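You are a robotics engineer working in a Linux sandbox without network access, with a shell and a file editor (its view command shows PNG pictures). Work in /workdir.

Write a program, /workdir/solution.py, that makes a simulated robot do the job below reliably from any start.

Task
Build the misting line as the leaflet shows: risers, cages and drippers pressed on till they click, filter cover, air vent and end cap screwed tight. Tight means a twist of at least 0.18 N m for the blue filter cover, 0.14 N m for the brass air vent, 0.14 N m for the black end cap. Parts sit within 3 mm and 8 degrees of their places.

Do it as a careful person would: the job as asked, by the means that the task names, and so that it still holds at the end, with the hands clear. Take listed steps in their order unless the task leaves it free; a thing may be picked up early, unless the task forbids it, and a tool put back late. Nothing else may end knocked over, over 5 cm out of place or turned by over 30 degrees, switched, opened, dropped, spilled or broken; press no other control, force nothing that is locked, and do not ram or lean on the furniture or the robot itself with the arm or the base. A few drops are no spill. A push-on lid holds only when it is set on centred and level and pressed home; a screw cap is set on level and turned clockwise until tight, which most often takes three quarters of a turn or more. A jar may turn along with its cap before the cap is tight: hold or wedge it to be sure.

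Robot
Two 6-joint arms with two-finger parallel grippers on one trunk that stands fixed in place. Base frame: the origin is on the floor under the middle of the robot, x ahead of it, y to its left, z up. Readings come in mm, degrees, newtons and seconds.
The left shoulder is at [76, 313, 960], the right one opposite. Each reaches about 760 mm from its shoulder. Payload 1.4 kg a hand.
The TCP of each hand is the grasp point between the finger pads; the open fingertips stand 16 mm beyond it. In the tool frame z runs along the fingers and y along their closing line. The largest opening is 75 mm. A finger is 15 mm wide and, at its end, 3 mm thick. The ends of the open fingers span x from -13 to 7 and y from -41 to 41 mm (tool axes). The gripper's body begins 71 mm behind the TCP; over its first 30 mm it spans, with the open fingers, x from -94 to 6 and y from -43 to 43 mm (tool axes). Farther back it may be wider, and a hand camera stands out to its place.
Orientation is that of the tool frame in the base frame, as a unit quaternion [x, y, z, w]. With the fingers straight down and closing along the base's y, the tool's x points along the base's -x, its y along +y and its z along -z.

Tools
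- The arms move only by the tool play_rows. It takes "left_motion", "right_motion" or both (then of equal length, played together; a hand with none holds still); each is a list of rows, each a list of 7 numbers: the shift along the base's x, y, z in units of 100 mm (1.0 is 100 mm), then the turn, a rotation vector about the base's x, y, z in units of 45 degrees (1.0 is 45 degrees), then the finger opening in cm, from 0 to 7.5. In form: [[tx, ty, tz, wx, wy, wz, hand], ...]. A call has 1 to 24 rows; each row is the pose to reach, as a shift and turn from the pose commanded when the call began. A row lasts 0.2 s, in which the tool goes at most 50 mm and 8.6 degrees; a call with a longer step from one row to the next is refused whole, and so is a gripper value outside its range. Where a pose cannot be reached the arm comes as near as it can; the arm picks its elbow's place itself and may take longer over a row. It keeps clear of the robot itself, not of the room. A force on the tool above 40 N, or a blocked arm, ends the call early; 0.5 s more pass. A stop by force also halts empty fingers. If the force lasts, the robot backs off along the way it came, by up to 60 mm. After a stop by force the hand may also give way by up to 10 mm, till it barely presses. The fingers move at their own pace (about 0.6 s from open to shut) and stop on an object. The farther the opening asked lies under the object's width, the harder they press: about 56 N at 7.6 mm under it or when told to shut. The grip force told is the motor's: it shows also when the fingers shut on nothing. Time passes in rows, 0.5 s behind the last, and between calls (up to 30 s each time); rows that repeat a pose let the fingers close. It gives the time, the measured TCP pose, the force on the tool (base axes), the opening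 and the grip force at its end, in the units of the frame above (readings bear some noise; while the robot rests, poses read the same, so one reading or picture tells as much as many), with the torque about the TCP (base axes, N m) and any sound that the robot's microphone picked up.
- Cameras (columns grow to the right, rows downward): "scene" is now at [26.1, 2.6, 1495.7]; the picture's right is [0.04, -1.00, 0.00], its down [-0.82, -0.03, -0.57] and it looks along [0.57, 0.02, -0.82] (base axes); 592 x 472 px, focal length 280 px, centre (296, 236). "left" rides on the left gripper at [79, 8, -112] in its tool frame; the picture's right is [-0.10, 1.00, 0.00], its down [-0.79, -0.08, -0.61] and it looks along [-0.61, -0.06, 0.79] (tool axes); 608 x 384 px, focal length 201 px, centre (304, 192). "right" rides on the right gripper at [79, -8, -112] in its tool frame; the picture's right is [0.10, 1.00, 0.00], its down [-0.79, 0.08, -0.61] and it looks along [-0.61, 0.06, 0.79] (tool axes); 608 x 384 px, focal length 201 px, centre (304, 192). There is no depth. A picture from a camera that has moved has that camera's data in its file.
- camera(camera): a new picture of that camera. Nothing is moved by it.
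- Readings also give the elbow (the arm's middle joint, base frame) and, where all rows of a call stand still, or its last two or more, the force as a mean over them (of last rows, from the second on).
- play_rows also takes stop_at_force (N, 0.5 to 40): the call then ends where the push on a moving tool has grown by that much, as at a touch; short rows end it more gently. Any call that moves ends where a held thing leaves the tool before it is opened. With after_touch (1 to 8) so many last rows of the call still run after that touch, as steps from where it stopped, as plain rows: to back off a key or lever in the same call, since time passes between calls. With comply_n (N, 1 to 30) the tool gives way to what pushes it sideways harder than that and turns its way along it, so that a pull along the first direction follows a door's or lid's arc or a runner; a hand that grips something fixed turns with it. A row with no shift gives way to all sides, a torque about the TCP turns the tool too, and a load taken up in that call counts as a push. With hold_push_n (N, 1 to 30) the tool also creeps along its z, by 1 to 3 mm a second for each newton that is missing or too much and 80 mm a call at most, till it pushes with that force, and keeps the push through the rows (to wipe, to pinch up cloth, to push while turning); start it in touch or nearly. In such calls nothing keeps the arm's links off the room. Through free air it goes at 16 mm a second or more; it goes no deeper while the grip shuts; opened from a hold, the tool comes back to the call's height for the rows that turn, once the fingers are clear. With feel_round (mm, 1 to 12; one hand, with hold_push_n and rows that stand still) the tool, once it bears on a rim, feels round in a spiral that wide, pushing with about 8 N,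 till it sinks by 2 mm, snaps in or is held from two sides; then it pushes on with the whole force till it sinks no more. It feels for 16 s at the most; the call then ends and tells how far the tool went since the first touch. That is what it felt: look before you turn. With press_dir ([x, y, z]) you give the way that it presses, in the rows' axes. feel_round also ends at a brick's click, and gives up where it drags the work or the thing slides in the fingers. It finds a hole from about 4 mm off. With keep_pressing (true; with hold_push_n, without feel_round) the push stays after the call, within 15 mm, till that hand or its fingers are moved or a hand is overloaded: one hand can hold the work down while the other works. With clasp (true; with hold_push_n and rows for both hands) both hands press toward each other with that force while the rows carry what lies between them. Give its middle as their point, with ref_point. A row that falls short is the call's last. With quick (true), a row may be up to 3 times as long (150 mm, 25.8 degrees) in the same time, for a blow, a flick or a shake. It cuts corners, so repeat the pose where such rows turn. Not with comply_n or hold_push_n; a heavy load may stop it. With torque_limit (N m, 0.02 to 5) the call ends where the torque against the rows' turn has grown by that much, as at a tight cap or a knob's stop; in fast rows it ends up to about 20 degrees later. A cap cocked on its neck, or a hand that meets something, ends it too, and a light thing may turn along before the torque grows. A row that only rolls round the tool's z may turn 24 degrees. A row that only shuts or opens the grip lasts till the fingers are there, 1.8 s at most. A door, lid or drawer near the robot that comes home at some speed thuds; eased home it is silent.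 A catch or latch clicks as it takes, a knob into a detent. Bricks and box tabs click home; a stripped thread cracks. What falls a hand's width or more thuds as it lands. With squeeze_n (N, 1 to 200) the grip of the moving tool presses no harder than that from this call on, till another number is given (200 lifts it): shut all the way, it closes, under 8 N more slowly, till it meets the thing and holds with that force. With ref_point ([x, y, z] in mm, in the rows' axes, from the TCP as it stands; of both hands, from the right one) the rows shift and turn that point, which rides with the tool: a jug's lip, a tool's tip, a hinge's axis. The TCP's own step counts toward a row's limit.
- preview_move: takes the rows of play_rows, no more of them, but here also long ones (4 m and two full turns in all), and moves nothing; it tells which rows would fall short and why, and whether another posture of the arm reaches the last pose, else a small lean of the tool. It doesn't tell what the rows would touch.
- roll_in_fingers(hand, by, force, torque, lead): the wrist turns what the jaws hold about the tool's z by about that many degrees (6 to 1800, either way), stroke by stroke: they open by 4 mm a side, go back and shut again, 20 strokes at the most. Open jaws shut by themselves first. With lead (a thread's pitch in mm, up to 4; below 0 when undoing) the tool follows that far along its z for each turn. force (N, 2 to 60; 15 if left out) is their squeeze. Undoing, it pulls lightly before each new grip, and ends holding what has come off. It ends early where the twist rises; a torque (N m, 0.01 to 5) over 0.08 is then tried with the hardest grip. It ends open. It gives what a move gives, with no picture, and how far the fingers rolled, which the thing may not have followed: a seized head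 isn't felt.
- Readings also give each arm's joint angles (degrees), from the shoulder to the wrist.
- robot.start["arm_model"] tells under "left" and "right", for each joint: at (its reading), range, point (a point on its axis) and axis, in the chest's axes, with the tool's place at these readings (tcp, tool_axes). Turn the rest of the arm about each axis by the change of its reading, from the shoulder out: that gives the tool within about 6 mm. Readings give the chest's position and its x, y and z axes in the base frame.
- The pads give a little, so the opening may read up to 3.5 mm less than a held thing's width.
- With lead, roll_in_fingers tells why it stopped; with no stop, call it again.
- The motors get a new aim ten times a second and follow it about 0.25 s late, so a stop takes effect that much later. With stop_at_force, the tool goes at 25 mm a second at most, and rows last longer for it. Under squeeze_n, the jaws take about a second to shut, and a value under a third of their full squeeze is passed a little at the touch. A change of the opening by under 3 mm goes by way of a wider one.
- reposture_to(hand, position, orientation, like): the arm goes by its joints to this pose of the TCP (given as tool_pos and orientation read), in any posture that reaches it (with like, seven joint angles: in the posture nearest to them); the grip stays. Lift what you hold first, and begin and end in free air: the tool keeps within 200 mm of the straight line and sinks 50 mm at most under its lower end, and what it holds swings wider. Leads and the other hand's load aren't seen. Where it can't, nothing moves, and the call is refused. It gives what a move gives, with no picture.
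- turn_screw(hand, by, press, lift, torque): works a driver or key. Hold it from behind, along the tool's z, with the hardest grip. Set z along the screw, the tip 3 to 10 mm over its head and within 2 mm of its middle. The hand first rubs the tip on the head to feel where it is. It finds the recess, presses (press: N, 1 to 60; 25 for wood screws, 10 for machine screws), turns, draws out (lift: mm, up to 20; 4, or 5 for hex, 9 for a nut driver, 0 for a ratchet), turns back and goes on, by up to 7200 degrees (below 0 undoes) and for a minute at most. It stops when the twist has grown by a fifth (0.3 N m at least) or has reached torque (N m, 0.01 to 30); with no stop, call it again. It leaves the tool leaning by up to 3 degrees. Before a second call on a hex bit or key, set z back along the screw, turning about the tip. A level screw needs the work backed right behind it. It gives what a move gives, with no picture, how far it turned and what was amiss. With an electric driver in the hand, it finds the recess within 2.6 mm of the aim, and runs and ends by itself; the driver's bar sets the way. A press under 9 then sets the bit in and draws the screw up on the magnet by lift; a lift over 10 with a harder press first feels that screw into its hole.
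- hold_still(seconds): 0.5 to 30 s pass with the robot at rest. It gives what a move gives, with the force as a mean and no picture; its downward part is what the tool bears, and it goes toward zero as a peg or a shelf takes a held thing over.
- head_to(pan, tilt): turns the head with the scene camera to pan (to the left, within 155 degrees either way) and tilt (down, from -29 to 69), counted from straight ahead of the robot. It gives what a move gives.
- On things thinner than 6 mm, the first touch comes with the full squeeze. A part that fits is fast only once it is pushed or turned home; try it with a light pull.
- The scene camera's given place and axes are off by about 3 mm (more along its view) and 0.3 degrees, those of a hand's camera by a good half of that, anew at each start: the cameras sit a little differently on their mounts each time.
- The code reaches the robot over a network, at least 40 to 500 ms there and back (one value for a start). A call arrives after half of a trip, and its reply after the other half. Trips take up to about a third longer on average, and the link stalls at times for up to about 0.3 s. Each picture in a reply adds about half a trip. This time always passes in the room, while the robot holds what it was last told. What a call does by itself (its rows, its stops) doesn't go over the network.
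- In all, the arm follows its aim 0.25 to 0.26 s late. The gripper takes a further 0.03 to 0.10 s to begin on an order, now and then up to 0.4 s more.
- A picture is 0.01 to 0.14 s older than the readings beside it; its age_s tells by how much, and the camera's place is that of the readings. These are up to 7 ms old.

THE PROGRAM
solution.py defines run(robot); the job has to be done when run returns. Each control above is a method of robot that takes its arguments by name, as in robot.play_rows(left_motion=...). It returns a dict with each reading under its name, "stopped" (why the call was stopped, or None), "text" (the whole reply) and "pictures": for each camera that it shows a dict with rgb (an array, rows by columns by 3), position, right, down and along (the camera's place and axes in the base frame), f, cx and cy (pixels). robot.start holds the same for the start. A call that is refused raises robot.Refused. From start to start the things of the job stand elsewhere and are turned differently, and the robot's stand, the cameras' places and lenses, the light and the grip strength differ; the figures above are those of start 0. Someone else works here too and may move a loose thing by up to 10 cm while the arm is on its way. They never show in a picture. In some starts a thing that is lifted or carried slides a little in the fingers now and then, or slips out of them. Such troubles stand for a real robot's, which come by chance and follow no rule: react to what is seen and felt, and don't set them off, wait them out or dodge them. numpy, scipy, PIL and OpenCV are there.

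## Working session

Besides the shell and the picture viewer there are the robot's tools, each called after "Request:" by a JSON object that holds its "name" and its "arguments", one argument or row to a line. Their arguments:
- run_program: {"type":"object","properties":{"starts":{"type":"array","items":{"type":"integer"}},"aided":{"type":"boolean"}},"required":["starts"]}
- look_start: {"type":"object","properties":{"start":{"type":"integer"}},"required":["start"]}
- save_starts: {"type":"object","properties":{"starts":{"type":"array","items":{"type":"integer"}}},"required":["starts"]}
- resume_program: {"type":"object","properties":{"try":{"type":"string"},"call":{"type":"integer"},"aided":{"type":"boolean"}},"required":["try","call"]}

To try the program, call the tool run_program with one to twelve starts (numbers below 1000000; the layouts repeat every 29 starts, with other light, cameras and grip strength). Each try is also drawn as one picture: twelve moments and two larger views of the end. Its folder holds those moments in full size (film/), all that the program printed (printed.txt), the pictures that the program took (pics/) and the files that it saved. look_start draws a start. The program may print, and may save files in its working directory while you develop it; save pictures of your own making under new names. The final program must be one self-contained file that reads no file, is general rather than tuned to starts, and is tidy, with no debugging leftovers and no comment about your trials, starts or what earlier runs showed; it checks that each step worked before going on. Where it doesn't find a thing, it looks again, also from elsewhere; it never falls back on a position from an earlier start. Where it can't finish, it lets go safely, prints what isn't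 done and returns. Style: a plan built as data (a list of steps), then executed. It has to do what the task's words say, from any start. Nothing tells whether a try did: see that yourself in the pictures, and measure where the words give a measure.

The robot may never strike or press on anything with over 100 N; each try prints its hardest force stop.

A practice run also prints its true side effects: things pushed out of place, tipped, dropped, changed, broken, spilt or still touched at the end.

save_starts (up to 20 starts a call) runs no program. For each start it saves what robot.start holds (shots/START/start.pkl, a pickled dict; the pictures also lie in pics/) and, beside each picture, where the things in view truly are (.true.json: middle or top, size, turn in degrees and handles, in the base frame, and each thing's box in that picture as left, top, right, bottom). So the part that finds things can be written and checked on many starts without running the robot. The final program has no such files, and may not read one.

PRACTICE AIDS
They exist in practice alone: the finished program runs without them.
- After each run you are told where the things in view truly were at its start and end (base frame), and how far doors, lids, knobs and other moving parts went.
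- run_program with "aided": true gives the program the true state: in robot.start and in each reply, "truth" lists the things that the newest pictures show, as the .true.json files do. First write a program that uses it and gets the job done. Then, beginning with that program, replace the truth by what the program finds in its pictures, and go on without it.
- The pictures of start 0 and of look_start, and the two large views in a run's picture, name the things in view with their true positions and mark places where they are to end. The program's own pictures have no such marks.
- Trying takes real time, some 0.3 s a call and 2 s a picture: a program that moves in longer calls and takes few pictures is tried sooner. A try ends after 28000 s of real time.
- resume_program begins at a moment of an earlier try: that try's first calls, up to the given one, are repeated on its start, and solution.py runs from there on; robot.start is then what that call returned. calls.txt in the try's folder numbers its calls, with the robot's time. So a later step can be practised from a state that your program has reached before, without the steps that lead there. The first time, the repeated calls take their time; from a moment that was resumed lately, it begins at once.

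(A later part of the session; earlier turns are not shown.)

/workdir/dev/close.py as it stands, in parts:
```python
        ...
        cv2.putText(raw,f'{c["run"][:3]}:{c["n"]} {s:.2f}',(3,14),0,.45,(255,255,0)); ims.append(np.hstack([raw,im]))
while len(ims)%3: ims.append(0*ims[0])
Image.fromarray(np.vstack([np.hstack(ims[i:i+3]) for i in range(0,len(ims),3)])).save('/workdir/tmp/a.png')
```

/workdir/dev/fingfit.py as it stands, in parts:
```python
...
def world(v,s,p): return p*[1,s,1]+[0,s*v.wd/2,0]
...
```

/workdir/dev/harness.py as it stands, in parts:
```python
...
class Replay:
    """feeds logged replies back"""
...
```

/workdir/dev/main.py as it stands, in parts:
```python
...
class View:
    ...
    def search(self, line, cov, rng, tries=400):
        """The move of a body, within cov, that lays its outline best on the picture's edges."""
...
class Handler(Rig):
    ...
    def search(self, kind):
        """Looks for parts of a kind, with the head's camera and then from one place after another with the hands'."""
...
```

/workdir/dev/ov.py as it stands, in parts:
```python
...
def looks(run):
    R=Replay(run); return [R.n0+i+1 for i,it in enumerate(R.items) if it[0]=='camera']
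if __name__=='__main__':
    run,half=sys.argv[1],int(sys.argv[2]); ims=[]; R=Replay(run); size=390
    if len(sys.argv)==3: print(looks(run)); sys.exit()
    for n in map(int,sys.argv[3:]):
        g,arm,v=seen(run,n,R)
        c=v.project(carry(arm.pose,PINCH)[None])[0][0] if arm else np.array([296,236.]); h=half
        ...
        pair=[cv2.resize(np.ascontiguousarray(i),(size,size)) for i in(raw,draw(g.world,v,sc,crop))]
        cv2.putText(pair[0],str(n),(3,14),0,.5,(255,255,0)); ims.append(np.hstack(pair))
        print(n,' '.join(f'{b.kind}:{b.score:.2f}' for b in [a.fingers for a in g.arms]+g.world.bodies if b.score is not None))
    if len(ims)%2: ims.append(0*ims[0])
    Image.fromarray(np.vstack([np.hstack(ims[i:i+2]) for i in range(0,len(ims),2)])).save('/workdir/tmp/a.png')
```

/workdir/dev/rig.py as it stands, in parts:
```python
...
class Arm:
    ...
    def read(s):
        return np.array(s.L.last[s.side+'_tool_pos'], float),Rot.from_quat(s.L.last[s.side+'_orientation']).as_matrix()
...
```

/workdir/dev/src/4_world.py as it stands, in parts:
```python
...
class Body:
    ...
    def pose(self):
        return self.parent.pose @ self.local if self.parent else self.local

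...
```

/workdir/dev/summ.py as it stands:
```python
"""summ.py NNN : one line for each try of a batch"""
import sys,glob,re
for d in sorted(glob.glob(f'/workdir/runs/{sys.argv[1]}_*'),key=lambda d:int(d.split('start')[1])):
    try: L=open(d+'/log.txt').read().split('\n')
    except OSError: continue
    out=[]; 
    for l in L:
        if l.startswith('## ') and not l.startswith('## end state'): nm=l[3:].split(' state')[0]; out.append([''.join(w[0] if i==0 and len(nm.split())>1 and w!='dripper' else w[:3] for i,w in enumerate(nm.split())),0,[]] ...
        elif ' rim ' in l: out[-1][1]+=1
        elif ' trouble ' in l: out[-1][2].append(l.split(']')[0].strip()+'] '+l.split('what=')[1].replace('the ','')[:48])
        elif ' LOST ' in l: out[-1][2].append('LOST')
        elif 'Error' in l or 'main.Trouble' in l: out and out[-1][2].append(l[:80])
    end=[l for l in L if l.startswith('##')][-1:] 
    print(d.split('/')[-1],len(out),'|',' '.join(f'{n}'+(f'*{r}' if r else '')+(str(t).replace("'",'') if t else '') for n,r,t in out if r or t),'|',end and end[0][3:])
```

Request:
{"name": "run_program", "arguments": {
  "starts": [2,3,5,7,8,9,10,11]
}}

```text
start 2: the program ran to its end; ended at 518 s after 304 calls; force stops 2, the hardest at 48 N; side effects: none; picture: runs/025_start2/film.png
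truly, at the start (base frame, mm): orange nozzle middle [502.0, -115.0, 768.0], turned -66.0 degrees; white spinner middle [416.0, 104.0, 745.0], turned -100.0 degrees; orange nozzle middle [520.0, -154.0, 768.0], turned -66.0 degrees; white spinner middle [417.0, 42.0, 745.0], turned -87.0 degrees; orange nozzle middle [537.0, -194.0, 768.0], turned -66.0 degrees; white spinner middle [482.0, -48.0, 745.0], turned -115.0 degrees; filter screen middle [552.0, 381.0, 775.0], turned -98.0 degrees; rubber seal middle [458.0, 277.0, 758.0], turned -130.0 degrees; green riser middle [507.0, 98.0, 790.0], turned -78.0 degrees; grey cage middle [400.0, -185.0, 761.0], turned -94.0 degrees; yellow riser middle [488.0, 185.0, 790.0], turned -78.0 degrees; grey cage middle [573.0, -298.0, 761.0], turned -58.0 degrees; blue riser middle [497.0, 142.0, 790.0], turned -78.0 degrees; grey cage middle [780.0, -279.0, 761.0], turned -100.0 degrees; red dripper middle [517.0, 54.0, 764.0], turned -78.0 degrees; red dripper middle [526.0, 10.0, 764.0], turned -78.0 degrees
truly, at the end (base frame, mm): rubber seal middle [625.0, 230.0, 797.0], turned -133.0 degrees; green riser middle [507.0, 98.0, 790.0], turned -78.0 degrees; grey cage middle [400.0, -185.0, 761.0], turned -94.0 degrees; yellow riser middle [488.0, 185.0, 790.0], turned -78.0 degrees; grey cage middle [573.0, -298.0, 761.0], turned -58.0 degrees; blue riser middle [497.0, 142.0, 790.0], turned -78.0 degrees; grey cage middle [780.0, -279.0, 761.0], turned -100.0 degrees; red dripper middle [517.0, 54.0, 764.0], turned -78.0 degrees; red dripper middle [526.0, 10.0, 764.0], turned -78.0 degrees; blue filter cover middle [625.0, 230.0, 839.0], turned -79.0 degrees; brass air vent middle [398.0, 154.0, 762.0], turned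 -102.0 degrees; black end cap middle [625.0, -170.0, 806.0], turned 123.0 degrees; nozzle block middle [520.0, -154.0, 750.0], turned -66.0 degrees; leaflet middle [809.0, -1.0, 873.0], turned -99.0 degrees; riser block middle [507.0, 98.0, 750.0], turned -78.0 degrees; clear cloche middle [433.0, 575.0, 780.0], turned -90.0 degrees
end cap: the grip on the end cap is wrong
end cap: the right arm was stopped: stopped in row 4 (right hand): the force on the tool passed its limit at 48 N (the readings are from after the stop); the commanded pose is now the measured one
end cap: the right arm was stopped: stopped in row 4 (right hand): the arm was blocked; the commanded pose is now the measured one
end cap: the right arm was stopped: stopped in row 4 (right hand): the arm was blocked; the commanded pose is now the measured one
end cap: the right arm was stopped: stopped in row 6 (right hand): the force on the tool passed its limit at 40 N (the readings are from after the stop); the commanded pose is now the measured one
NOT DONE end cap
Traceback (most recent call last):
  File "/workdir/dev/drive.py", line 47, in drive
    if a.load: g.put_back(a)
               ~~~~~~~~~~^^^
  File "/workdir/dev/main.py", line 1466, in put_back
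    return self.set_down(arm, spot, stance[1])
           ~~~~~~~~~~~~~^^^^^^^^^^^^^^^^^^^^^^
  File "/workdir/dev/main.py", line 1377, in set_down
    self.travel(arm, bringing(arm, spot + UP * 22, heading))
    ~~~~~~~~~~~^^^^^^^^^^^^^^^^^^^^^^^^^^^^^^^^^^^^^^^^^^^^^
  File "/workdir/dev/main.py", line 1127, in travel
    return self.follow(arm, arm.sweep(arm.here(), down[-1]) + down[::-1], opening)
           ~~~~~~~~~~~^^^^^^^^^^^^^^^^^^^^^^^^^^^^^^^^^^^^^^^^^^^^^^^^^^^^^^^^^^^^
  File "/workdir/dev/main.py", line 1071, in follow
    raise Trouble(f"the {arm.side} arm was stopped: {reply['stopped']}")
main.Trouble: the right arm was stopped: stopped in row 5 (right hand): the arm was blocked; the commanded pose is now the measured one

start 3: the program ran to its end; ended at 1760 s after 1013 calls; force stops 0; side effects: none; picture: runs/025_start3/film.png
truly, at the start (base frame, mm): orange nozzle middle [511.0, -164.0, 768.0], turned -94.0 degrees; white spinner middle [406.0, 21.0, 745.0], turned -91.0 degrees; orange nozzle middle [507.0, -207.0, 768.0], turned -94.0 degrees; white spinner middle [430.0, -28.0, 745.0], turned -93.0 degrees; orange nozzle middle [504.0, -250.0, 768.0], turned -94.0 degrees; white spinner middle [426.0, -73.0, 745.0], turned -111.0 degrees; filter screen middle [644.0, 332.0, 775.0], turned -53.0 degrees; rubber seal middle [549.0, 218.0, 758.0], turned -91.0 degrees; green riser middle [512.0, 49.0, 790.0], turned -102.0 degrees; grey cage middle [426.0, -194.0, 761.0], turned -64.0 degrees; yellow riser middle [531.0, 137.0, 790.0], turned -102.0 degrees; grey cage middle [704.0, -270.0, 761.0], turned -100.0 degrees; blue riser middle [522.0, 93.0, 790.0], turned -102.0 degrees; grey cage middle [528.0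, -317.0, 761.0], turned -79.0 degrees; red dripper middle [503.0, 5.0, 764.0], turned -102.0 degrees; red dripper middle [494.0, -39.0, 764.0], turned -102.0 degrees
truly, at the end (base frame, mm): orange nozzle middle [509.0, -163.0, 768.0], turned -95.0 degrees; white spinner middle [626.0, 50.0, 892.0], turned -77.0 degrees; orange nozzle middle [626.0, 50.0, 881.0], turned -81.0 degrees; white spinner middle [626.0, -10.0, 892.0], turned -103.0 degrees; orange nozzle middle [626.0, -10.0, 881.0], turned -76.0 degrees; white spinner middle [426.0, -73.0, 745.0], turned -111.0 degrees; rubber seal middle [625.0, 180.0, 797.0], turned -92.0 degrees; green riser middle [625.0, 50.0, 833.0], turned -99.0 degrees; grey cage middle [625.0, 50.0, 888.0], turned -34.0 degrees; yellow riser middle [625.0, -10.0, 833.0], turned -103.0 degrees; grey cage middle [625.0, -70.0, 888.0], turned -68.0 degrees; blue riser middle [625.0, -70.0, 833.0], turned -120.0 degrees; grey cage middle [625.0, -10.0, 888.0], turned -50.0 degrees; red dripper middle [625.0, -165.0, 807.0], turned -162.0 degrees; red dripper middle [625.0, -123.0, 807.0], turned -115.0 degrees; blue filter cover middle [625.0, 180.0, 839.0], turned -90.0 degrees
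blue riser: the grip on the blue riser is wrong
yellow nozzle: the nozzle isn't where it was
blue nozzle: no way to bring a nozzle to its place
blue nozzle: no way to bring a nozzle to its place
blue nozzle: no way to bring a nozzle to its place
blue nozzle: no way to bring a nozzle to its place
blue nozzle: no way to bring a nozzle to its place
NOT DONE blue nozzle
green spinner: the spinner isn't between the fingers
green spinner: the spinner isn't between the fingers
yellow cage: the cage isn't where it was

start 5: the program ran to its end; ended at 2200 s after 1174 calls; force stops 0; side effects: none; picture: runs/025_start5/film.png
truly, at the start (base frame, mm): orange nozzle middle [487.0, -127.0, 768.0], turned -91.0 degrees; white spinner middle [389.0, 110.0, 745.0], turned -88.0 degrees; orange nozzle middle [487.0, -170.0, 768.0], turned -91.0 degrees; white spinner middle [446.0, 127.0, 745.0], turned -79.0 degrees; orange nozzle middle [486.0, -213.0, 768.0], turned -91.0 degrees; white spinner middle [390.0, -23.0, 745.0], turned -65.0 degrees; filter screen middle [551.0, 232.0, 775.0], turned -95.0 degrees; rubber seal middle [459.0, 283.0, 758.0], turned -91.0 degrees; green riser middle [522.0, 72.0, 790.0], turned -94.0 degrees; grey cage middle [454.0, -273.0, 761.0], turned -106.0 degrees; yellow riser middle [527.0, 162.0, 790.0], turned -94.0 degrees; grey cage middle [520.0, -301.0, 761.0], turned -79.0 degrees; blue riser middle [525.0, 117.0, 790.0], turned -94.0 degrees; grey cage middle [694.0, -177.0, 761.0], turned -117.0 degrees; red dripper middle [519.0, 27.0, 764.0], turned -94.0 degrees; red dripper middle [516.0, -18.0, 764.0], turned -94.0 degrees
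truly, at the end (base frame, mm): orange nozzle middle [625.0, 40.0, 881.0], turned -71.0 degrees; white spinner middle [626.0, 100.0, 892.0], turned -77.0 degrees; orange nozzle middle [625.0, 100.0, 881.0], turned -68.0 degrees; white spinner middle [626.0, 41.0, 892.0], turned -79.0 degrees; orange nozzle middle [626.0, -20.0, 881.0], turned -76.0 degrees; white spinner middle [755.0, 25.0, 747.0], turned -90.0 degrees; rubber seal middle [625.0, 230.0, 797.0], turned -96.0 degrees; green riser middle [625.0, 100.0, 833.0], turned -84.0 degrees; grey cage middle [625.0, 100.0, 888.0], turned -70.0 degrees; yellow riser middle [625.0, 40.0, 833.0], turned -102.0 degrees; grey cage middle [625.0, 40.0, 888.0], turned -49.0 degrees; blue riser middle [625.0, -20.0, 833.0], turned -109.0 degrees; grey cage middle [625.0, -20.0, 888.0], turned -101.0 degrees; red dripper middle [625.0, -115.0, 807.0], turned -125.0 degrees; red dripper middle [625.0, -73.0, 807.0], turned -103.0 degrees; blue filter cover middle [625.0, 230.0, 839.0], turned -73.0 degrees
green spinner: the spinner doesn't go in
green spinner: the spinner doesn't go home
green spinner: the spinner doesn't go home
green spinner: the spinner doesn't sit in its place
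blue spinner: no way to bring a spinner to its place
blue spinner: no way to bring a spinner to its place
blue spinner: no way to bring a spinner to its place
blue spinner: no way to bring a spinner to its place
blue spinner: no way to bring a spinner to its place
NOT DONE blue spinner

start 7: the program ran to its end; ended at 2296 s after 1340 calls; force stops 0; side effects: mist spinner is still touched; picture: runs/025_start7/film.png
truly, at the start (base frame, mm): orange nozzle middle [501.0, -75.0, 768.0], turned -82.0 degrees; white spinner middle [426.0, 103.0, 745.0], turned -91.0 degrees; orange nozzle middle [507.0, -117.0, 768.0], turned -82.0 degrees; white spinner middle [392.0, 51.0, 745.0], turned -70.0 degrees; orange nozzle middle [513.0, -160.0, 768.0], turned -82.0 degrees; white spinner middle [412.0, -3.0, 745.0], turned -88.0 degrees; filter screen middle [558.0, 321.0, 775.0], turned -91.0 degrees; rubber seal middle [421.0, 250.0, 758.0], turned -83.0 degrees; green riser middle [527.0, 96.0, 790.0], turned -81.0 degrees; grey cage middle [474.0, -242.0, 761.0], turned -119.0 degrees; yellow riser middle [514.0, 185.0, 790.0], turned -81.0 degrees; grey cage middle [558.0, -272.0, 761.0], turned -88.0 degrees; blue riser middle [521.0, 141.0, 790.0], turned -81.0 degrees; grey cage middle [656.0, -233.0, 761.0], turned -114.0 degrees; red dripper middle [534.0, 52.0, 764.0], turned -81.0 degrees; red dripper middle [541.0, 7.0, 764.0], turned -81.0 degrees
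truly, at the end (base frame, mm): orange nozzle middle [626.0, -20.0, 881.0], turned -82.0 degrees; white spinner middle [623.0, -21.0, 951.0], turned -118.0 degrees; orange nozzle middle [625.0, 100.0, 881.0], turned -68.0 degrees; white spinner middle [626.0, 40.0, 892.0], turned -60.0 degrees; orange nozzle middle [626.0, 40.0, 881.0], turned -62.0 degrees; white spinner middle [626.0, 100.0, 892.0], turned -63.0 degrees; rubber seal middle [625.0, 231.0, 797.0], turned -82.0 degrees; green riser middle [625.0, 100.0, 833.0], turned -79.0 degrees; grey cage middle [474.0, -242.0, 761.0], turned -119.0 degrees; yellow riser middle [625.0, 40.0, 833.0], turned -91.0 degrees; grey cage middle [558.0, -272.0, 761.0], turned -88.0 degrees; blue riser middle [625.0, -20.0, 833.0], turned -103.0 degrees; grey cage middle [656.0, -233.0, 761.0], turned -114.0 degrees; red dripper middle [625.0, -115.0, 807.0], turned -112.0 degrees; red dripper middle [625.0, -73.0, 807.0], turned -92.0 degrees; blue filter cover middle [625.0, 230.0, 839.0], turned -117.0 degrees
end cap: out of reach
green spinner: the spinner doesn't go in
blue spinner: the spinner isn't between the fingers
blue spinner: the spinner isn't between the fingers
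blue spinner: the spinner doesn't go in
blue spinner: there is no place to put the spinner down
blue spinner: there is no place to put the spinner down
NOT DONE blue spinner
Traceback (most recent call last):
  File "/workdir/dev/drive.py", line 47, in drive
    if a.load: g.put_back(a)
               ~~~~~~~~~~^^^
  File "/workdir/dev/main.py", line 1467, in put_back
    raise Trouble(f"there is no place to put the {part.kind} down")
main.Trouble: there is no place to put the spinner down

start 8: the program ran to its end; ended at 2350 s after 1234 calls; force stops 0; side effects: none; picture: runs/025_start8/film.png
truly, at the start (base frame, mm): orange nozzle middle [488.0, -52.0, 768.0], turned -92.0 degrees; white spinner middle [430.0, 136.0, 745.0], turned -75.0 degrees; orange nozzle middle [487.0, -95.0, 768.0], turned -92.0 degrees; white spinner middle [390.0, 21.0, 745.0], turned -81.0 degrees; orange nozzle middle [485.0, -138.0, 768.0], turned -92.0 degrees; white spinner middle [423.0, 174.0, 745.0], turned -106.0 degrees; filter screen middle [488.0, 338.0, 775.0], turned -119.0 degrees; rubber seal middle [398.0, 240.0, 758.0], turned -87.0 degrees; green riser middle [499.0, 118.0, 790.0], turned -100.0 degrees; grey cage middle [505.0, -202.0, 761.0], turned -71.0 degrees; yellow riser middle [514.0, 207.0, 790.0], turned -100.0 degrees; grey cage middle [588.0, -202.0, 761.0], turned -80.0 degrees; blue riser middle [507.0, 163.0, 790.0], turned -100.0 degrees; grey cage middle [677.0, -253.0, 761.0], turned -105.0 degrees; red dripper middle [491.0, 74.0, 764.0], turned -100.0 degrees; red dripper middle [484.0, 30.0, 764.0], turned -100.0 degrees
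truly, at the end (base frame, mm): orange nozzle middle [625.0, 30.0, 881.0], turned -79.0 degrees; white spinner middle [625.0, 89.0, 892.0], turned -71.0 degrees; orange nozzle middle [625.0, 90.0, 881.0], turned -71.0 degrees; white spinner middle [625.0, 150.0, 892.0], turned -50.0 degrees; orange nozzle middle [625.0, 150.0, 881.0], turned -61.0 degrees; white spinner middle [626.0, 30.0, 892.0], turned -112.0 degrees; rubber seal middle [396.0, 241.0, 758.0], turned -88.0 degrees; green riser middle [625.0, 150.0, 833.0], turned -92.0 degrees; grey cage middle [625.0, 150.0, 888.0], turned -35.0 degrees; yellow riser middle [625.0, 90.0, 833.0], turned -110.0 degrees; grey cage middle [625.0, 30.0, 888.0], turned -60.0 degrees; blue riser middle [625.0, 30.0, 833.0], turned -108.0 degrees; grey cage middle [625.0, 90.0, 888.0], turned -75.0 degrees; red dripper middle [625.0, -65.0, 807.0], turned -130.0 degrees; red dripper middle [625.0, -23.0, 807.0], turned -112.0 degrees; blue filter cover middle [625.0, 280.0, 839.0], turned -79.0 degrees
seal: the seal doesn't go home
seal: the seal doesn't go home
seal: the seal doesn't go home
seal: the seal doesn't go home
seal: the seal doesn't go home
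NOT DONE seal
blue spinner: the spinner isn't between the fingers
blue spinner: the spinner isn't between the fingers

start 9: the program ran to its end; ended at 2781 s after 1862 calls; force stops 0; side effects: none; picture: runs/025_start9/film.png
truly, at the start (base frame, mm): orange nozzle middle [515.0, -65.0, 768.0], turned -79.0 degrees; white spinner middle [381.0, 23.0, 745.0], turned -107.0 degrees; orange nozzle middle [523.0, -107.0, 768.0], turned -79.0 degrees; white spinner middle [432.0, 72.0, 745.0], turned -65.0 degrees; orange nozzle middle [532.0, -150.0, 768.0], turned -79.0 degrees; white spinner middle [385.0, -33.0, 745.0], turned -73.0 degrees; filter screen middle [432.0, 290.0, 775.0], turned -67.0 degrees; rubber seal middle [512.0, 264.0, 758.0], turned -65.0 degrees; green riser middle [503.0, 94.0, 790.0], turned -84.0 degrees; grey cage middle [540.0, -313.0, 761.0], turned -77.0 degrees; yellow riser middle [494.0, 183.0, 790.0], turned -84.0 degrees; grey cage middle [583.0, -229.0, 761.0], turned -78.0 degrees; blue riser middle [499.0, 138.0, 790.0], turned -84.0 degrees; grey cage middle [630.0, -300.0, 761.0], turned -92.0 degrees; red dripper middle [508.0, 49.0, 764.0], turned -84.0 degrees; red dripper middle [513.0, 4.0, 764.0], turned -84.0 degrees
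truly, at the end (base frame, mm): orange nozzle middle [626.0, -20.0, 881.0], turned -80.0 degrees; white spinner middle [626.0, -20.0, 892.0], turned -128.0 degrees; orange nozzle middle [625.0, 99.0, 881.0], turned -59.0 degrees; white spinner middle [626.0, 40.0, 892.0], turned -58.0 degrees; orange nozzle middle [626.0, 40.0, 881.0], turned -58.0 degrees; white spinner middle [439.0, -4.0, 745.0], turned -69.0 degrees; rubber seal middle [625.0, 230.0, 797.0], turned -56.0 degrees; green riser middle [625.0, 100.0, 833.0], turned -80.0 degrees; grey cage middle [625.0, 40.0, 888.0], turned -19.0 degrees; yellow riser middle [625.0, 40.0, 833.0], turned -94.0 degrees; grey cage middle [625.0, 100.0, 888.0], turned -51.0 degrees; blue riser middle [625.0, -20.0, 833.0], turned -100.0 degrees; grey cage middle [625.0, -20.0, 888.0], turned -66.0 degrees; red dripper middle [625.0, -115.0, 807.0], turned -129.0 degrees; red dripper middle [625.0, -73.0, 807.0], turned -96.0 degrees; blue filter cover middle [625.0, 230.0, 839.0], turned -101.0 degrees
seal: the seal isn't between the fingers
seal: the seal isn't between the fingers
seal: the seal isn't between the fingers
seal: the seal doesn't go home
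blue riser: the grip on the blue riser is wrong
green spinner: the spinner doesn't go in
green spinner: the spinner doesn't go in
green spinner: the spinner doesn't go in
green spinner: the spinner doesn't go in
green spinner: the spinner doesn't go in
NOT DONE green spinner
yellow spinner: the spinner isn't between the fingers
blue spinner: the spinner isn't between the fingers
yellow cage: the cage doesn't go in

start 10: the program ran to its end; ended at 1751 s after 976 calls; force stops 0; side effects: none; picture: runs/025_start10/film.png
truly, at the start (base frame, mm): orange nozzle middle [511.0, -116.0, 768.0], turned -92.0 degrees; orange nozzle middle [509.0, -159.0, 768.0], turned -92.0 degrees; white spinner middle [473.0, 80.0, 745.0], turned -72.0 degrees; orange nozzle middle [508.0, -202.0, 768.0], turned -92.0 degrees; white spinner middle [419.0, -59.0, 745.0], turned -119.0 degrees; filter screen middle [545.0, 328.0, 775.0], turned -64.0 degrees; rubber seal middle [435.0, 250.0, 758.0], turned -95.0 degrees; green riser middle [537.0, 95.0, 790.0], turned -96.0 degrees; grey cage middle [415.0, -184.0, 761.0], turned -84.0 degrees; yellow riser middle [546.0, 184.0, 790.0], turned -96.0 degrees; grey cage middle [570.0, -309.0, 761.0], turned -60.0 degrees; blue riser middle [541.0, 140.0, 790.0], turned -96.0 degrees; red dripper middle [532.0, 50.0, 764.0], turned -96.0 degrees; red dripper middle [528.0, 5.0, 764.0], turned -96.0 degrees; blue filter cover middle [676.0, 380.0, 779.0], turned -97.0 degrees; brass air vent middle [414.0, 158.0, 762.0], turned -61.0 degrees
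truly, at the end (base frame, mm): orange nozzle middle [511.0, -116.0, 768.0], turned -92.0 degrees; white spinner middle [463.0, 10.0, 745.0], turned -51.0 degrees; orange nozzle middle [509.0, -159.0, 768.0], turned -92.0 degrees; white spinner middle [473.0, 80.0, 745.0], turned -72.0 degrees; orange nozzle middle [508.0, -202.0, 768.0], turned -92.0 degrees; white spinner middle [419.0, -59.0, 745.0], turned -119.0 degrees; rubber seal middle [625.0, 230.0, 797.0], turned -93.0 degrees; green riser middle [625.0, 100.0, 833.0], turned -97.0 degrees; grey cage middle [625.0, 100.0, 888.0], turned -50.0 degrees; yellow riser middle [625.0, 40.0, 833.0], turned -107.0 degrees; grey cage middle [625.0, 40.0, 888.0], turned -29.0 degrees; blue riser middle [625.0, -20.0, 833.0], turned -112.0 degrees; grey cage middle [625.0, -20.0, 888.0], turned -32.0 degrees; red dripper middle [625.0, -115.0, 807.0], turned -127.0 degrees; red dripper middle [625.0, -73.0, 807.0], turned -106.0 degrees; blue filter cover middle [625.0, 230.0, 839.0], turned -138.0 degrees
green nozzle: the nozzle isn't where it was
green nozzle: the nozzle isn't where it was
green nozzle: the nozzle isn't where it was
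green nozzle: the nozzle isn't where it was
green nozzle: the nozzle isn't where it was
NOT DONE green nozzle
yellow nozzle: the nozzle isn't where it was
yellow nozzle: the nozzle isn't where it was
yellow nozzle: the nozzle isn't where it was
yellow nozzle: the nozzle isn't where it was
yellow nozzle: the nozzle isn't where it was
NOT DONE yellow nozzle
blue nozzle: the nozzle isn't where it was
blue nozzle: the nozzle isn't where it was
blue nozzle: the nozzle isn't where it was
blue nozzle: the nozzle isn't where it was
blue nozzle: no way to bring a nozzle to its place
NOT DONE blue nozzle

start 11: the program ran to its end; ended at 886 s after 506 calls; force stops 0; side effects: mist vent is still touched; picture: runs/025_start11/film.png
truly, at the start (base frame, mm): orange nozzle middle [488.0, -83.0, 768.0], turned -77.0 degrees; white spinner middle [393.0, 13.0, 745.0], turned -80.0 degrees; orange nozzle middle [498.0, -125.0, 768.0], turned -77.0 degrees; white spinner middle [436.0, 88.0, 745.0], turned -58.0 degrees; orange nozzle middle [508.0, -166.0, 768.0], turned -77.0 degrees; white spinner middle [428.0, -29.0, 745.0], turned -65.0 degrees; filter screen middle [533.0, 218.0, 775.0], turned -128.0 degrees; rubber seal middle [414.0, 201.0, 758.0], turned -102.0 degrees; green riser middle [522.0, 70.0, 790.0], turned -70.0 degrees; grey cage middle [497.0, -290.0, 761.0], turned -126.0 degrees; yellow riser middle [491.0, 154.0, 790.0], turned -70.0 degrees; grey cage middle [581.0, -264.0, 761.0], turned -63.0 degrees; blue riser middle [507.0, 112.0, 790.0], turned -70.0 degrees; grey cage middle [766.0, -244.0, 761.0], turned -126.0 degrees; red dripper middle [538.0, 28.0, 764.0], turned -70.0 degrees; red dripper middle [554.0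, -14.0, 764.0], turned -70.0 degrees
truly, at the end (base frame, mm): orange nozzle middle [488.0, -83.0, 768.0], turned -77.0 degrees; white spinner middle [393.0, 13.0, 745.0], turned -80.0 degrees; orange nozzle middle [498.0, -125.0, 768.0], turned -77.0 degrees; white spinner middle [436.0, 88.0, 745.0], turned -58.0 degrees; orange nozzle middle [508.0, -166.0, 768.0], turned -77.0 degrees; white spinner middle [428.0, -29.0, 745.0], turned -65.0 degrees; rubber seal middle [625.0, 230.0, 797.0], turned -93.0 degrees; green riser middle [522.0, 70.0, 790.0], turned -70.0 degrees; grey cage middle [497.0, -290.0, 761.0], turned -126.0 degrees; yellow riser middle [491.0, 154.0, 790.0], turned -70.0 degrees; grey cage middle [581.0, -264.0, 761.0], turned -63.0 degrees; blue riser middle [507.0, 112.0, 790.0], turned -70.0 degrees; grey cage middle [766.0, -244.0, 761.0], turned -126.0 degrees; red dripper middle [538.0, 28.0, 764.0], turned -70.0 degrees; red dripper middle [554.0, -14.0, 764.0], turned -70.0 degrees; blue filter cover middle [625.0, 230.0, 839.0], turned -79.0 degrees
vent: out of reach
vent: the vent isn't where it was
vent: the left arm was stopped: stopped in row 5 (left hand): the arm was blocked; the commanded pose is now the measured one
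vent: the left arm was stopped: stopped in row 4 (left hand): the arm was blocked; the commanded pose is now the measured one
vent: the left arm was stopped: stopped in row 5 (left hand): the arm was blocked; the commanded pose is now the measured one
NOT DONE vent
Traceback (most recent call last):
  File "/workdir/dev/drive.py", line 47, in drive
    if a.load: g.put_back(a)
               ~~~~~~~~~~^^^
  File "/workdir/dev/main.py", line 1466, in put_back
    return self.set_down(arm, spot, stance[1])
           ~~~~~~~~~~~~~^^^^^^^^^^^^^^^^^^^^^^
  File "/workdir/dev/main.py", line 1377, in set_down
    self.travel(arm, bringing(arm, spot + UP * 22, heading))
    ~~~~~~~~~~~^^^^^^^^^^^^^^^^^^^^^^^^^^^^^^^^^^^^^^^^^^^^^
  File "/workdir/dev/main.py", line 1127, in travel
    return self.follow(arm, arm.sweep(arm.here(), down[-1]) + down[::-1], opening)
           ~~~~~~~~~~~^^^^^^^^^^^^^^^^^^^^^^^^^^^^^^^^^^^^^^^^^^^^^^^^^^^^^^^^^^^^
  File "/workdir/dev/main.py", line 1071, in follow
    raise Trouble(f"the {arm.side} arm was stopped: {reply['stopped']}")
main.Trouble: the left arm was stopped: stopped in row 5 (left hand): the arm was blocked; the commanded pose is now the measured one
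```

```bash
cd /workdir; sort -k3 -n tmp/mon.txt | tail -2; pkill -f "sleep 120"; pkill -f mon.txt; python3 dev/summ.py 025 | sed 's/\[\([0-9]*\)\] \([a-z ]*\)[^],]*/\1/g' | cut -c1-420; grep -h " held " runs/025_*/log.txt | awk '{print}' | python3 -c "
import sys,re
for l in sys.stdin:
    v=[float(x) for x in re.search(r'shift=\[(.*)\]',l).group(1).split()]
    if max(map(abs,v[:3]))>1.8 or max(map(abs,v[3:]))>3: print(l.strip())
" | head -30
```

```text
03:56:07 33 963
03:54:07 33 1050
025_start2 4 | sea*2 cov*1 ecap[265, 284, 289, 294, 299, main.Trouble: the right arm was stopped: stopped in row 5 (right hand): the arm ] | end state 304 t=518.4 real=550 cpu=39
025_start3 18 | dri2*2 bris[685] ynoz["759] bnoz[794, 794, 794, 794, 794] gspi["800, "812] gcag*3 ycag["946] | end state 1013 t=1760.2 real=1853 cpu=156
025_start5 19 | cov*3 dri2*3 gspi*12["893, "927, "950, "974] bspi[1053, 1053, 1053, 1053, 1053] ycag*2 bcag*1 | end state 1174 t=2200.2 real=2190 cpu=106
025_start7 16 | ecap*2[232] gspi*13["879] bspi*36["970, "981, "1113, 1235, 1337, main.Trouble: there is no place to put the spinner down] | end state 1340 t=2295.2 real=2384 cpu=123
025_start8 19 | sea*13["45, "65, "92, "147, "224] cov*1 dri2*2 bspi["1009, "1020] gcag*6 ycag*1 bcag*2 | end state 1234 t=2350.2 real=2337 cpu=91
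025_start9 19 | sea*2["25, "38, "49, "94] cov*2 bris[708] gspi*60["973, "1110, "1238, "1365, "1487] yspi["1495] bspi["1544] ycag*13["1742] bcag*4 | end state 1862 t=2781.0 real=2919 cpu=119
025_start10 16 | dri1*1 gnoz["605, "613, "621, "629, "657] ynoz["660, "688, "691, "721, "724] bnoz["731, "737, "762, "765, 777] gcag*9 ycag*5 | end state 976 t=1750.7 real=1754 cpu=144
025_start11 5 | sea*3 cov*1 ven[466, "471, 491, 496, 501, main.Trouble: the left arm was stopped: stopped in row 5 (left hand): the arm wa] | end state 506 t=885.8 real=962 cpu=46
[517] held part=green riser:0.66 width=20.20 shift=[2.5 1.3 -0.22 -0.67 0.51 0.66]
[548] held part=yellow riser:0.66 width=20.50 shift=[-2.4 -1.2 3.2 0.48 -2.9 -0.58]
[247] held part=end cap:0.61 width=32.20 shift=[-1.1 0.05 0.76 -0.26 -3.6 0.22]
[489] held part=vent:0.71 width=23.50 shift=[2.7 0.14 1.1 -0.26 0.55 0.21]
[539] held part=dripper:0.64 width=22.40 shift=[0.73 -0.16 -2.9 0.06 0.12 -0.07]
[779] held part=spinner:0.63 width=14.30 shift=[-7.5 -0.09 -4.9 -0.51 4.7 0.49]
[909] held part=spinner:0.13 width=14.30 shift=[6.1 0.81 -14.3 0.05 0 0.04]
[250] held part=end cap:0.92 width=32.40 shift=[0.31 -0.03 0.37 0.1 -3.4 -0.07]
[257] held part=end cap:0.65 width=32.40 shift=[-0.24 -0.08 -1.2 -0.14 -5.2 0.1]
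[274] held part=end cap:0.78 width=32.40 shift=[0.48 -0.02 1.0 0.31 5.3 -0.19]
[767] held part=spinner:0.66 width=14.20 shift=[-7.1 -0.14 -4.9 -0.65 4.4 0.57]
[1000] held part=spinner:0.77 width=13.90 shift=[-7.6 0.02 -4.9 -0.22 1.5 0.26]
[1132] held part=spinner:0.79 width=13.90 shift=[-7.2 0.04 -4.9 0.26 5.2 -0.37]
[752] held part=green riser:0.75 width=20.30 shift=[2.9 0.31 -0.92 -0.2 1.7 0.17]
[1097] held part=cage:0.65 width=27.90 shift=[1.5 -0.03 -2.3 -0.1 3.6 0.24]
[1114] held part=cage:0.67 width=27.90 shift=[1.4 0.12 -2.7 0.03 5.6 0.04]
[1131] held part=cage:0.67 width=27.90 shift=[0.73 -0.03 -2.3 0.06 4.0 -0.06]
[862] held part=spinner:0.71 width=13.90 shift=[-7.2 -0.04 -5.0 -0.04 4.9 0.03]
[962] held part=spinner:0.84 width=13.90 shift=[-1.2 0.01 -0.36 -0.16 -3.6 0.19]
[990] held part=spinner:0.52 width=13.90 shift=[-7.8 0.08 -4.4 0.13 4.5 -0.16]
[1126] held part=spinner:0.46 width=13.90 shift=[-7.3 0.03 -5.0 0.13 4.2 -0.11]
[1252] held part=spinner:0.52 width=13.90 shift=[-7.8 0.04 -4.5 0.12 4.7 -0.12]
[1354] held part=spinner:0.83 width=13.90 shift=[-1.1 0.01 -0.42 -0.25 -3.3 0.27]
[1383] held part=spinner:0.49 width=13.90 shift=[-7.0 -0.05 -5.2 -0.5 5.0 0.47]
[1476] held part=spinner:0.82 width=13.90 shift=[-1.1 -0.03 -0.2 0.23 -3.6 -0.2]
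```

```bash
cd /workdir/dev; python3 - <<'E'
s=open('ov.py').read()
s=s.replace('''    run,half=sys.argv[1],int(sys.argv[2]); ims=[]; R=Replay(run); size=390
    if len(sys.argv)==3: print(looks(run)); sys.exit()
    for n in map(int,sys.argv[3:]):
''','''    batch,half=sys.argv[1],int(sys.argv[2]); ims=[]; run=None; size=260
    for a in sys.argv[3:]:
        st,_,n=a.rpartition(':'); n=int(n)
        if st: run=f'{batch}_start{st}'; R=Replay(run)
''')
s=s.replace("cv2.putText(pair[0],str(n)","cv2.putText(pair[0],a")
s=s.replace("print(n,' '.join(f'{b.kind}:{b.score:.2f}' for b in [a.fingers for a in g.arms]+g.world.bodies if b.score is not None))","print(a,' '.join(f'{b.kind}{\"*\"*b.held}:{b.score:.2f}' for b in g.world.bodies if b.score is not None and (not arm or np.linalg.norm(b.pose[:3,3]-arm.pose[:3,3])<h+45)))")
s=s.replace("    if len(ims)%2: ims.append(0*ims[0])","    while len(ims)%3: ims.append(0*ims[0])").replace("ims[i:i+2]) for i in range(0,len(ims),2)","ims[i:i+3]) for i in range(0,len(ims),3)")
open('ov.py','w').write(s)
E
grep -A14 "## green spinner" ../runs/025_start9/log.txt | cut -c1-140; grep -A8 "## green spinner" ../runs/025_start3/log.txt | cut -c1-140;  python3 ov.py 025 32 9:851 855 862 867 7:767 1000 5:779 3:800 812
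```

```text
## green spinner state 847 t=1366.1 real=1421 cpu=64
  [847] way arm=left cost=0.10 angles=[45.0 -46.0 -19.5]
  [850] hover part=spinner:0.78 moved=[-0.01 0.02 -0]
  [859] around part=spinner:0.50 off=[0.03 0.4 0.05]
  [860] grip width=13.90
  [862] held part=spinner:0.71 width=13.90 shift=[-7.2 -0.04 -5.0 -0.04 4.9 0.03]
  [865] held part=spinner:0.00 width=13.90 shift=[-0 -0 -0 -0 0 0]
  [872] held part=spinner:0.00 width=13.90 shift=[0 0 0 0 -0 -0]
  [878] rim aim=[-0.1 -0.59 4.7] nod=[0.24 -1.1 -0.12] at=[0.02 -2.1 -1.3] force=[-3.5 2.2 2.7] elbow=77.60
  [883] rim aim=[0.32 0.18 1.6] nod=[1.6 0.43 -0.23] at=[0.89 -0.26 -1.8] force=[-3.4 1.1 2.5] elbow=77.90
  [886] held part=spinner:0.00 width=13.90 shift=[-0 -0 -0 -0 0 0]
  [891] rim aim=[0.26 -0.24 3.5] nod=[0.91 -0.38 -0.8] at=[0.28 -0.58 -1.6] force=[-0.2 -0.7 1.7] elbow=77.60
  [899] rim aim=[0.09 0.51 3.2] nod=[-0.53 -0.95 -0.38] at=[-0.53 -1.6 -2.3] force=[-2.5 1.4 2.3] elbow=78.00
  [902] held part=spinner:0.00 width=13.90 shift=[-0 0 -0 0 0 -0]
  [904] rim aim=[0.26 -0.47 2.1] nod=[0.47 -0.54 -0.15] at=[1.1 -0.71 -1.2] force=[-1.8 0.8 1.7] elbow=78.30
## green spinner state 794 t=1392.9 real=1531 cpu=132
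  [794] way arm=left cost=0.29 angles=[50.0 -38.0 -23.1]
  [796] hover part=spinner:0.77 moved=[-0.03 0.02 -0]
  [800] around part=spinner:0.21 off=[1.6 -0.11 -2.5]
  [800] trouble step=green spinner what=the spinner isn't between the fingers
  [803] way arm=left cost=0.29 angles=[50.0 -38.0 -23.2]
  [806] hover part=spinner:0.89 moved=[-0.23 -0.21 0.02]
  [812] around part=spinner:0.35 off=[2.0 0.95 -2.1]
  [812] trouble step=green spinner what=the spinner isn't between the fingersTraceback (most recent call last):
  File "/workdir/dev/ov.py", line 17, in <module>
    g,arm,v=seen(run,n,R)
            ~~~~^^^^^^^^^
  File "/workdir/dev/ov.py", line 7, in seen
    g=fix(pickle.load(open(f'/workdir/runs/{run}/state/{n-1}.pkl','rb'))); g.robot=R or Replay(run); g.robot.n=n-1
                      ~~~~^^^^^^^^^^^^^^^^^^^^^^^^^^^^^^^^^^^^^^^^^^^^^
FileNotFoundError: [Errno 2] No such file or directory: '/workdir/runs/025_start9/state/850.pkl'
```

```bash
cd /workdir/dev; python3 ov.py 025 32 9:850 859 862 865 7:767 1000 5:779 3:800 812
```

```text
9:850 spinner:0.86 spinner:0.78
859 spinner:0.91 spinner:0.50
862 spinner:0.89 spinner*:0.71
865 nozzle:0.78
7:767 spinner*:0.66 spinner:0.86
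1000 spinner*:0.77
5:779 spinner*:0.63
3:800 spinner:0.21 spinner:0.62
812 spinner:0.35 spinner:0.57
```

View /workdir/tmp/a.png

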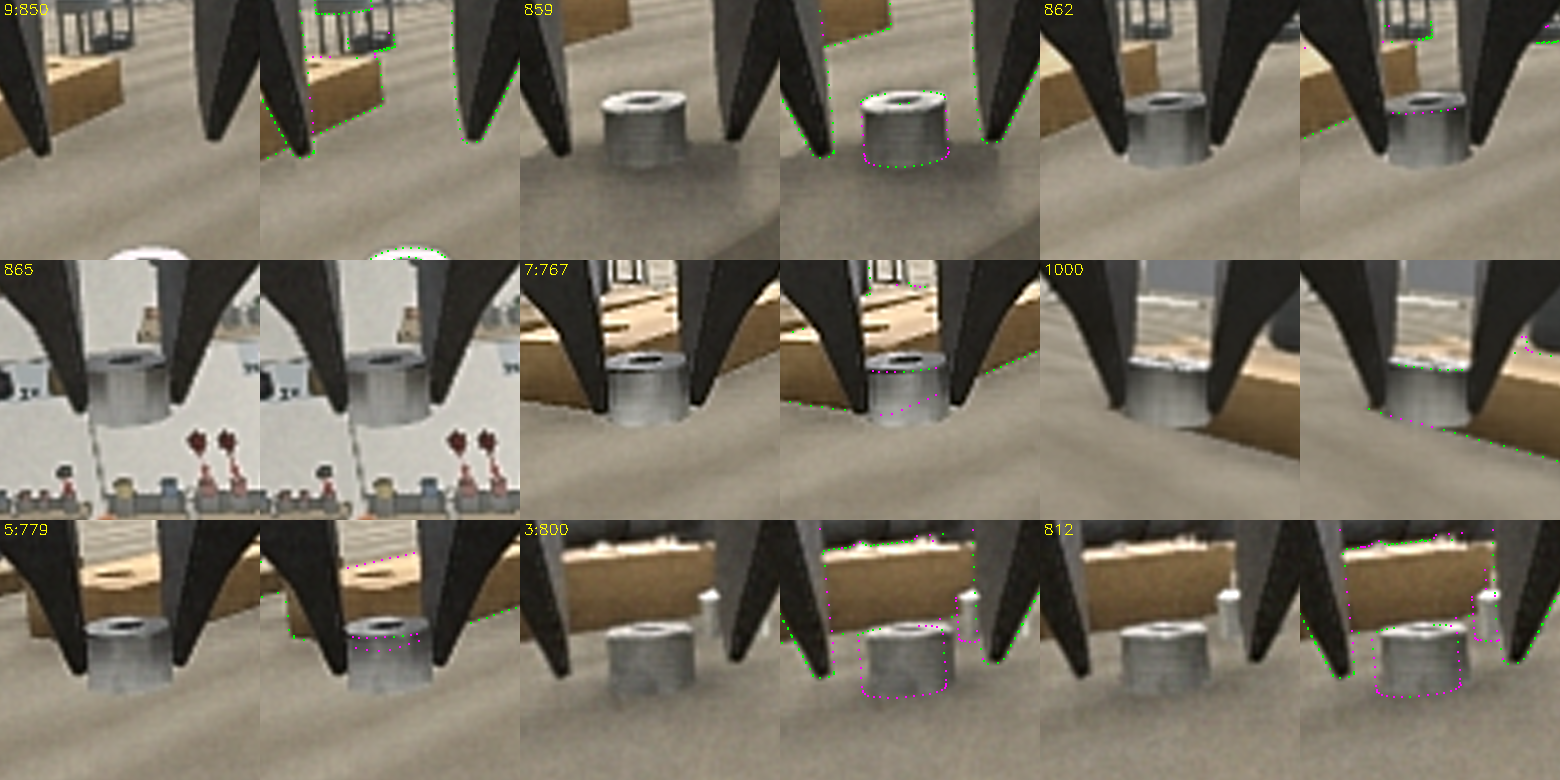

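```bash
cd /workdir/dev; grep -A7 "## green nozzle" ../runs/025_start10/log.txt | cut -c1-120; grep -A5 "## yellow nozzle" ../runs/025_start3/log.txt | cut -c1-120; head -22 ../runs/025_start8/log.txt | cut -c1-140;  head -28 ../runs/025_start9/log.txt | grep -v way | cut -c1-140
```

```text
## green nozzle state 599 t=1067.7 real=1141 cpu=57
  [602] way arm=left cost=0.10 angles=[45.0 -42.3 -19.7]
  [605] hover part=nozzle:0.18
  [605] trouble step=green nozzle what=the nozzle isn't where it was heard=snap
  [610] way arm=left cost=0.16 angles=[50.0 -45.2 -19.7]
  [613] hover part=nozzle:0.07
  [613] trouble step=green nozzle what=the nozzle isn't where it was heard=snap
  [618] way arm=left cost=0.10 angles=[45.0 -42.3 -19.7]
## yellow nozzle state 756 t=1331.4 real=1412 cpu=62
  [756] way arm=right cost=0.21 angles=[55.0 2.3 27.8]
  [759] hover part=nozzle:0.00
  [759] trouble step=yellow nozzle what=the nozzle isn't where it was
  [759] way arm=right cost=0.21 angles=[55.0 7.7 27.8]
  [762] hover part=nozzle:0.84 moved=[0.01 -0.1 0]
  [17] survey missing=['nozzle']
## seal state 17 t=47.1 real=55 cpu=15
  [17] way arm=left cost=0.00 angles=[35.0 -9.5 -1.6]
  [20] hover part=seal:0.81 moved=[-0.1 -0.81 0.37]
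  [24] around part=seal:0.74 off=[0.52 1.4 -1.3]
  [27] grip width=52.40
  [29] held part=seal:0.80 width=52.40 shift=[-1.1 -0.07 0.54 -0.05 0.12 0.04]
  [32] held part=seal:0.83 width=52.40 shift=[0.03 -0.01 -0.08 0.03 0.06 -0.02]
  [35] held part=seal:0.81 width=52.40 shift=[-0.06 -0.02 0.08 0.01 -0.02 -0.01]
  [40] in aim=[1.1 0.25 3.9] nod=[0.81 0.64 -2.7] at=[0.28 0.46 -7.3] force=[0.6 0.1 0.3] elbow=74.20
  [43] push n=2 at=[-0.48 0.51 3.1] force=[-1.5 -0.1 4.1] part=seal:0.32
  [45] push n=4 at=[-0.55 0.59 3.0] force=[-0.7 0.9 6.2] part=seal:0.33
  [45] trouble step=seal what=the seal doesn't go home
  [51] held part=seal:0.85 width=52.40 shift=[-0.02 -0 0.03 0.01 -0.03 -0]
  [55] held part=seal:0.80 width=52.40 shift=[-0.03 -0.01 0.04 0.01 -0.01 -0]
  [60] in aim=[0.67 0.82 2.3] nod=[0.68 1.0 -4.6] at=[0.68 1.0 -4.6] force=[-0.3 -0.6 -0.1] elbow=74.60
  [63] push n=2 at=[-0.19 0.54 3.2] force=[-2.0 0.6 4.8] part=seal:0.33
  [65] push n=4 at=[-0.17 0.53 3.2] force=[-1.8 -0.9 6.0] part=seal:0.27
  [65] trouble step=seal what=the seal doesn't go home
  [71] held part=seal:0.83 width=52.40 shift=[-0.01 -0 0.01 0 -0.01 -0]
  [73] held part=seal:0.82 width=52.40 shift=[-0.01 -0 0.02 0 -0 -0]
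  [79] rim aim=[0.82 -0.01 3.0] nod=[-0.35 -0.92 -0.92] at=[-0.36 0.03 -0.99] force=[-1.2 0.5 4.4] elbow=74.80
  [17] survey missing=[]
## seal state 17 t=41.1 real=51 cpu=13
  [20] hover part=seal:0.86 moved=[-0.15 -0.11 -0.08]
  [25] around part=seal:0.00 off=[-0.98 0.35 -2.2]
  [25] trouble step=seal what=the seal isn't between the fingers
  [31] hover part=seal:0.87 moved=[0.1 -0.05 -0.03]
  [38] around part=seal:0.00 off=[0.71 -0.48 -1.5]
  [38] trouble step=seal what=the seal isn't between the fingers
  [44] hover part=seal:0.87 moved=[0.05 -0.02 -0.04]
  [49] around part=seal:0.00 off=[0.51 0.41 -2.0]
  [49] trouble step=seal what=the seal isn't between the fingers
  [55] hover part=seal:0.87 moved=[0.04 -0.01 -0.03]
  [62] around part=seal:0.47 off=[-0.56 -0.77 -1.1]
  [65] grip width=53.00
  [67] held part=seal:0.70 width=53.00 shift=[0.06 -0.03 0.11 -0.1 1.8 0.07]
  [70] held part=seal:0.79 width=53.00 shift=[-0.11 -0.01 0.09 0.04 -0.1 -0.03]
  [75] held part=seal:0.76 width=53.00 shift=[-0.07 -0.05 0.08 -0.01 0.04 0.01]
  [81] rim aim=[1.8 0.45 3.1] nod=[2.0 0.03 0.59] at=[1.6 -0.83 0.16] force=[-0.2 -0.2 5.2] elbow=71.70
  [89] in aim=[1.1 -0.57 4.6] nod=[0.13 -0.14 -1.8] at=[-0.31 -0.32 -7.1] force=[1.6 -0.3 1.3] elbow=72.90
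  [92] push n=2 at=[0.23 1.1 2.9] force=[-2.7 0.1 3.6] part=seal:0.31
  [94] push n=4 at=[0.14 1.2 2.8] force=[1.9 0.9 7.1] part=seal:0.29
  [94] trouble step=seal what=the seal doesn't go home
  [100] held part=seal:0.78 width=53.00 shift=[-0.01 0 0 -0 -0.01 0]
  [102] held part=seal:0.77 width=53.00 shift=[-0 -0.01 0.01 -0.01 0.02 0.01]
```

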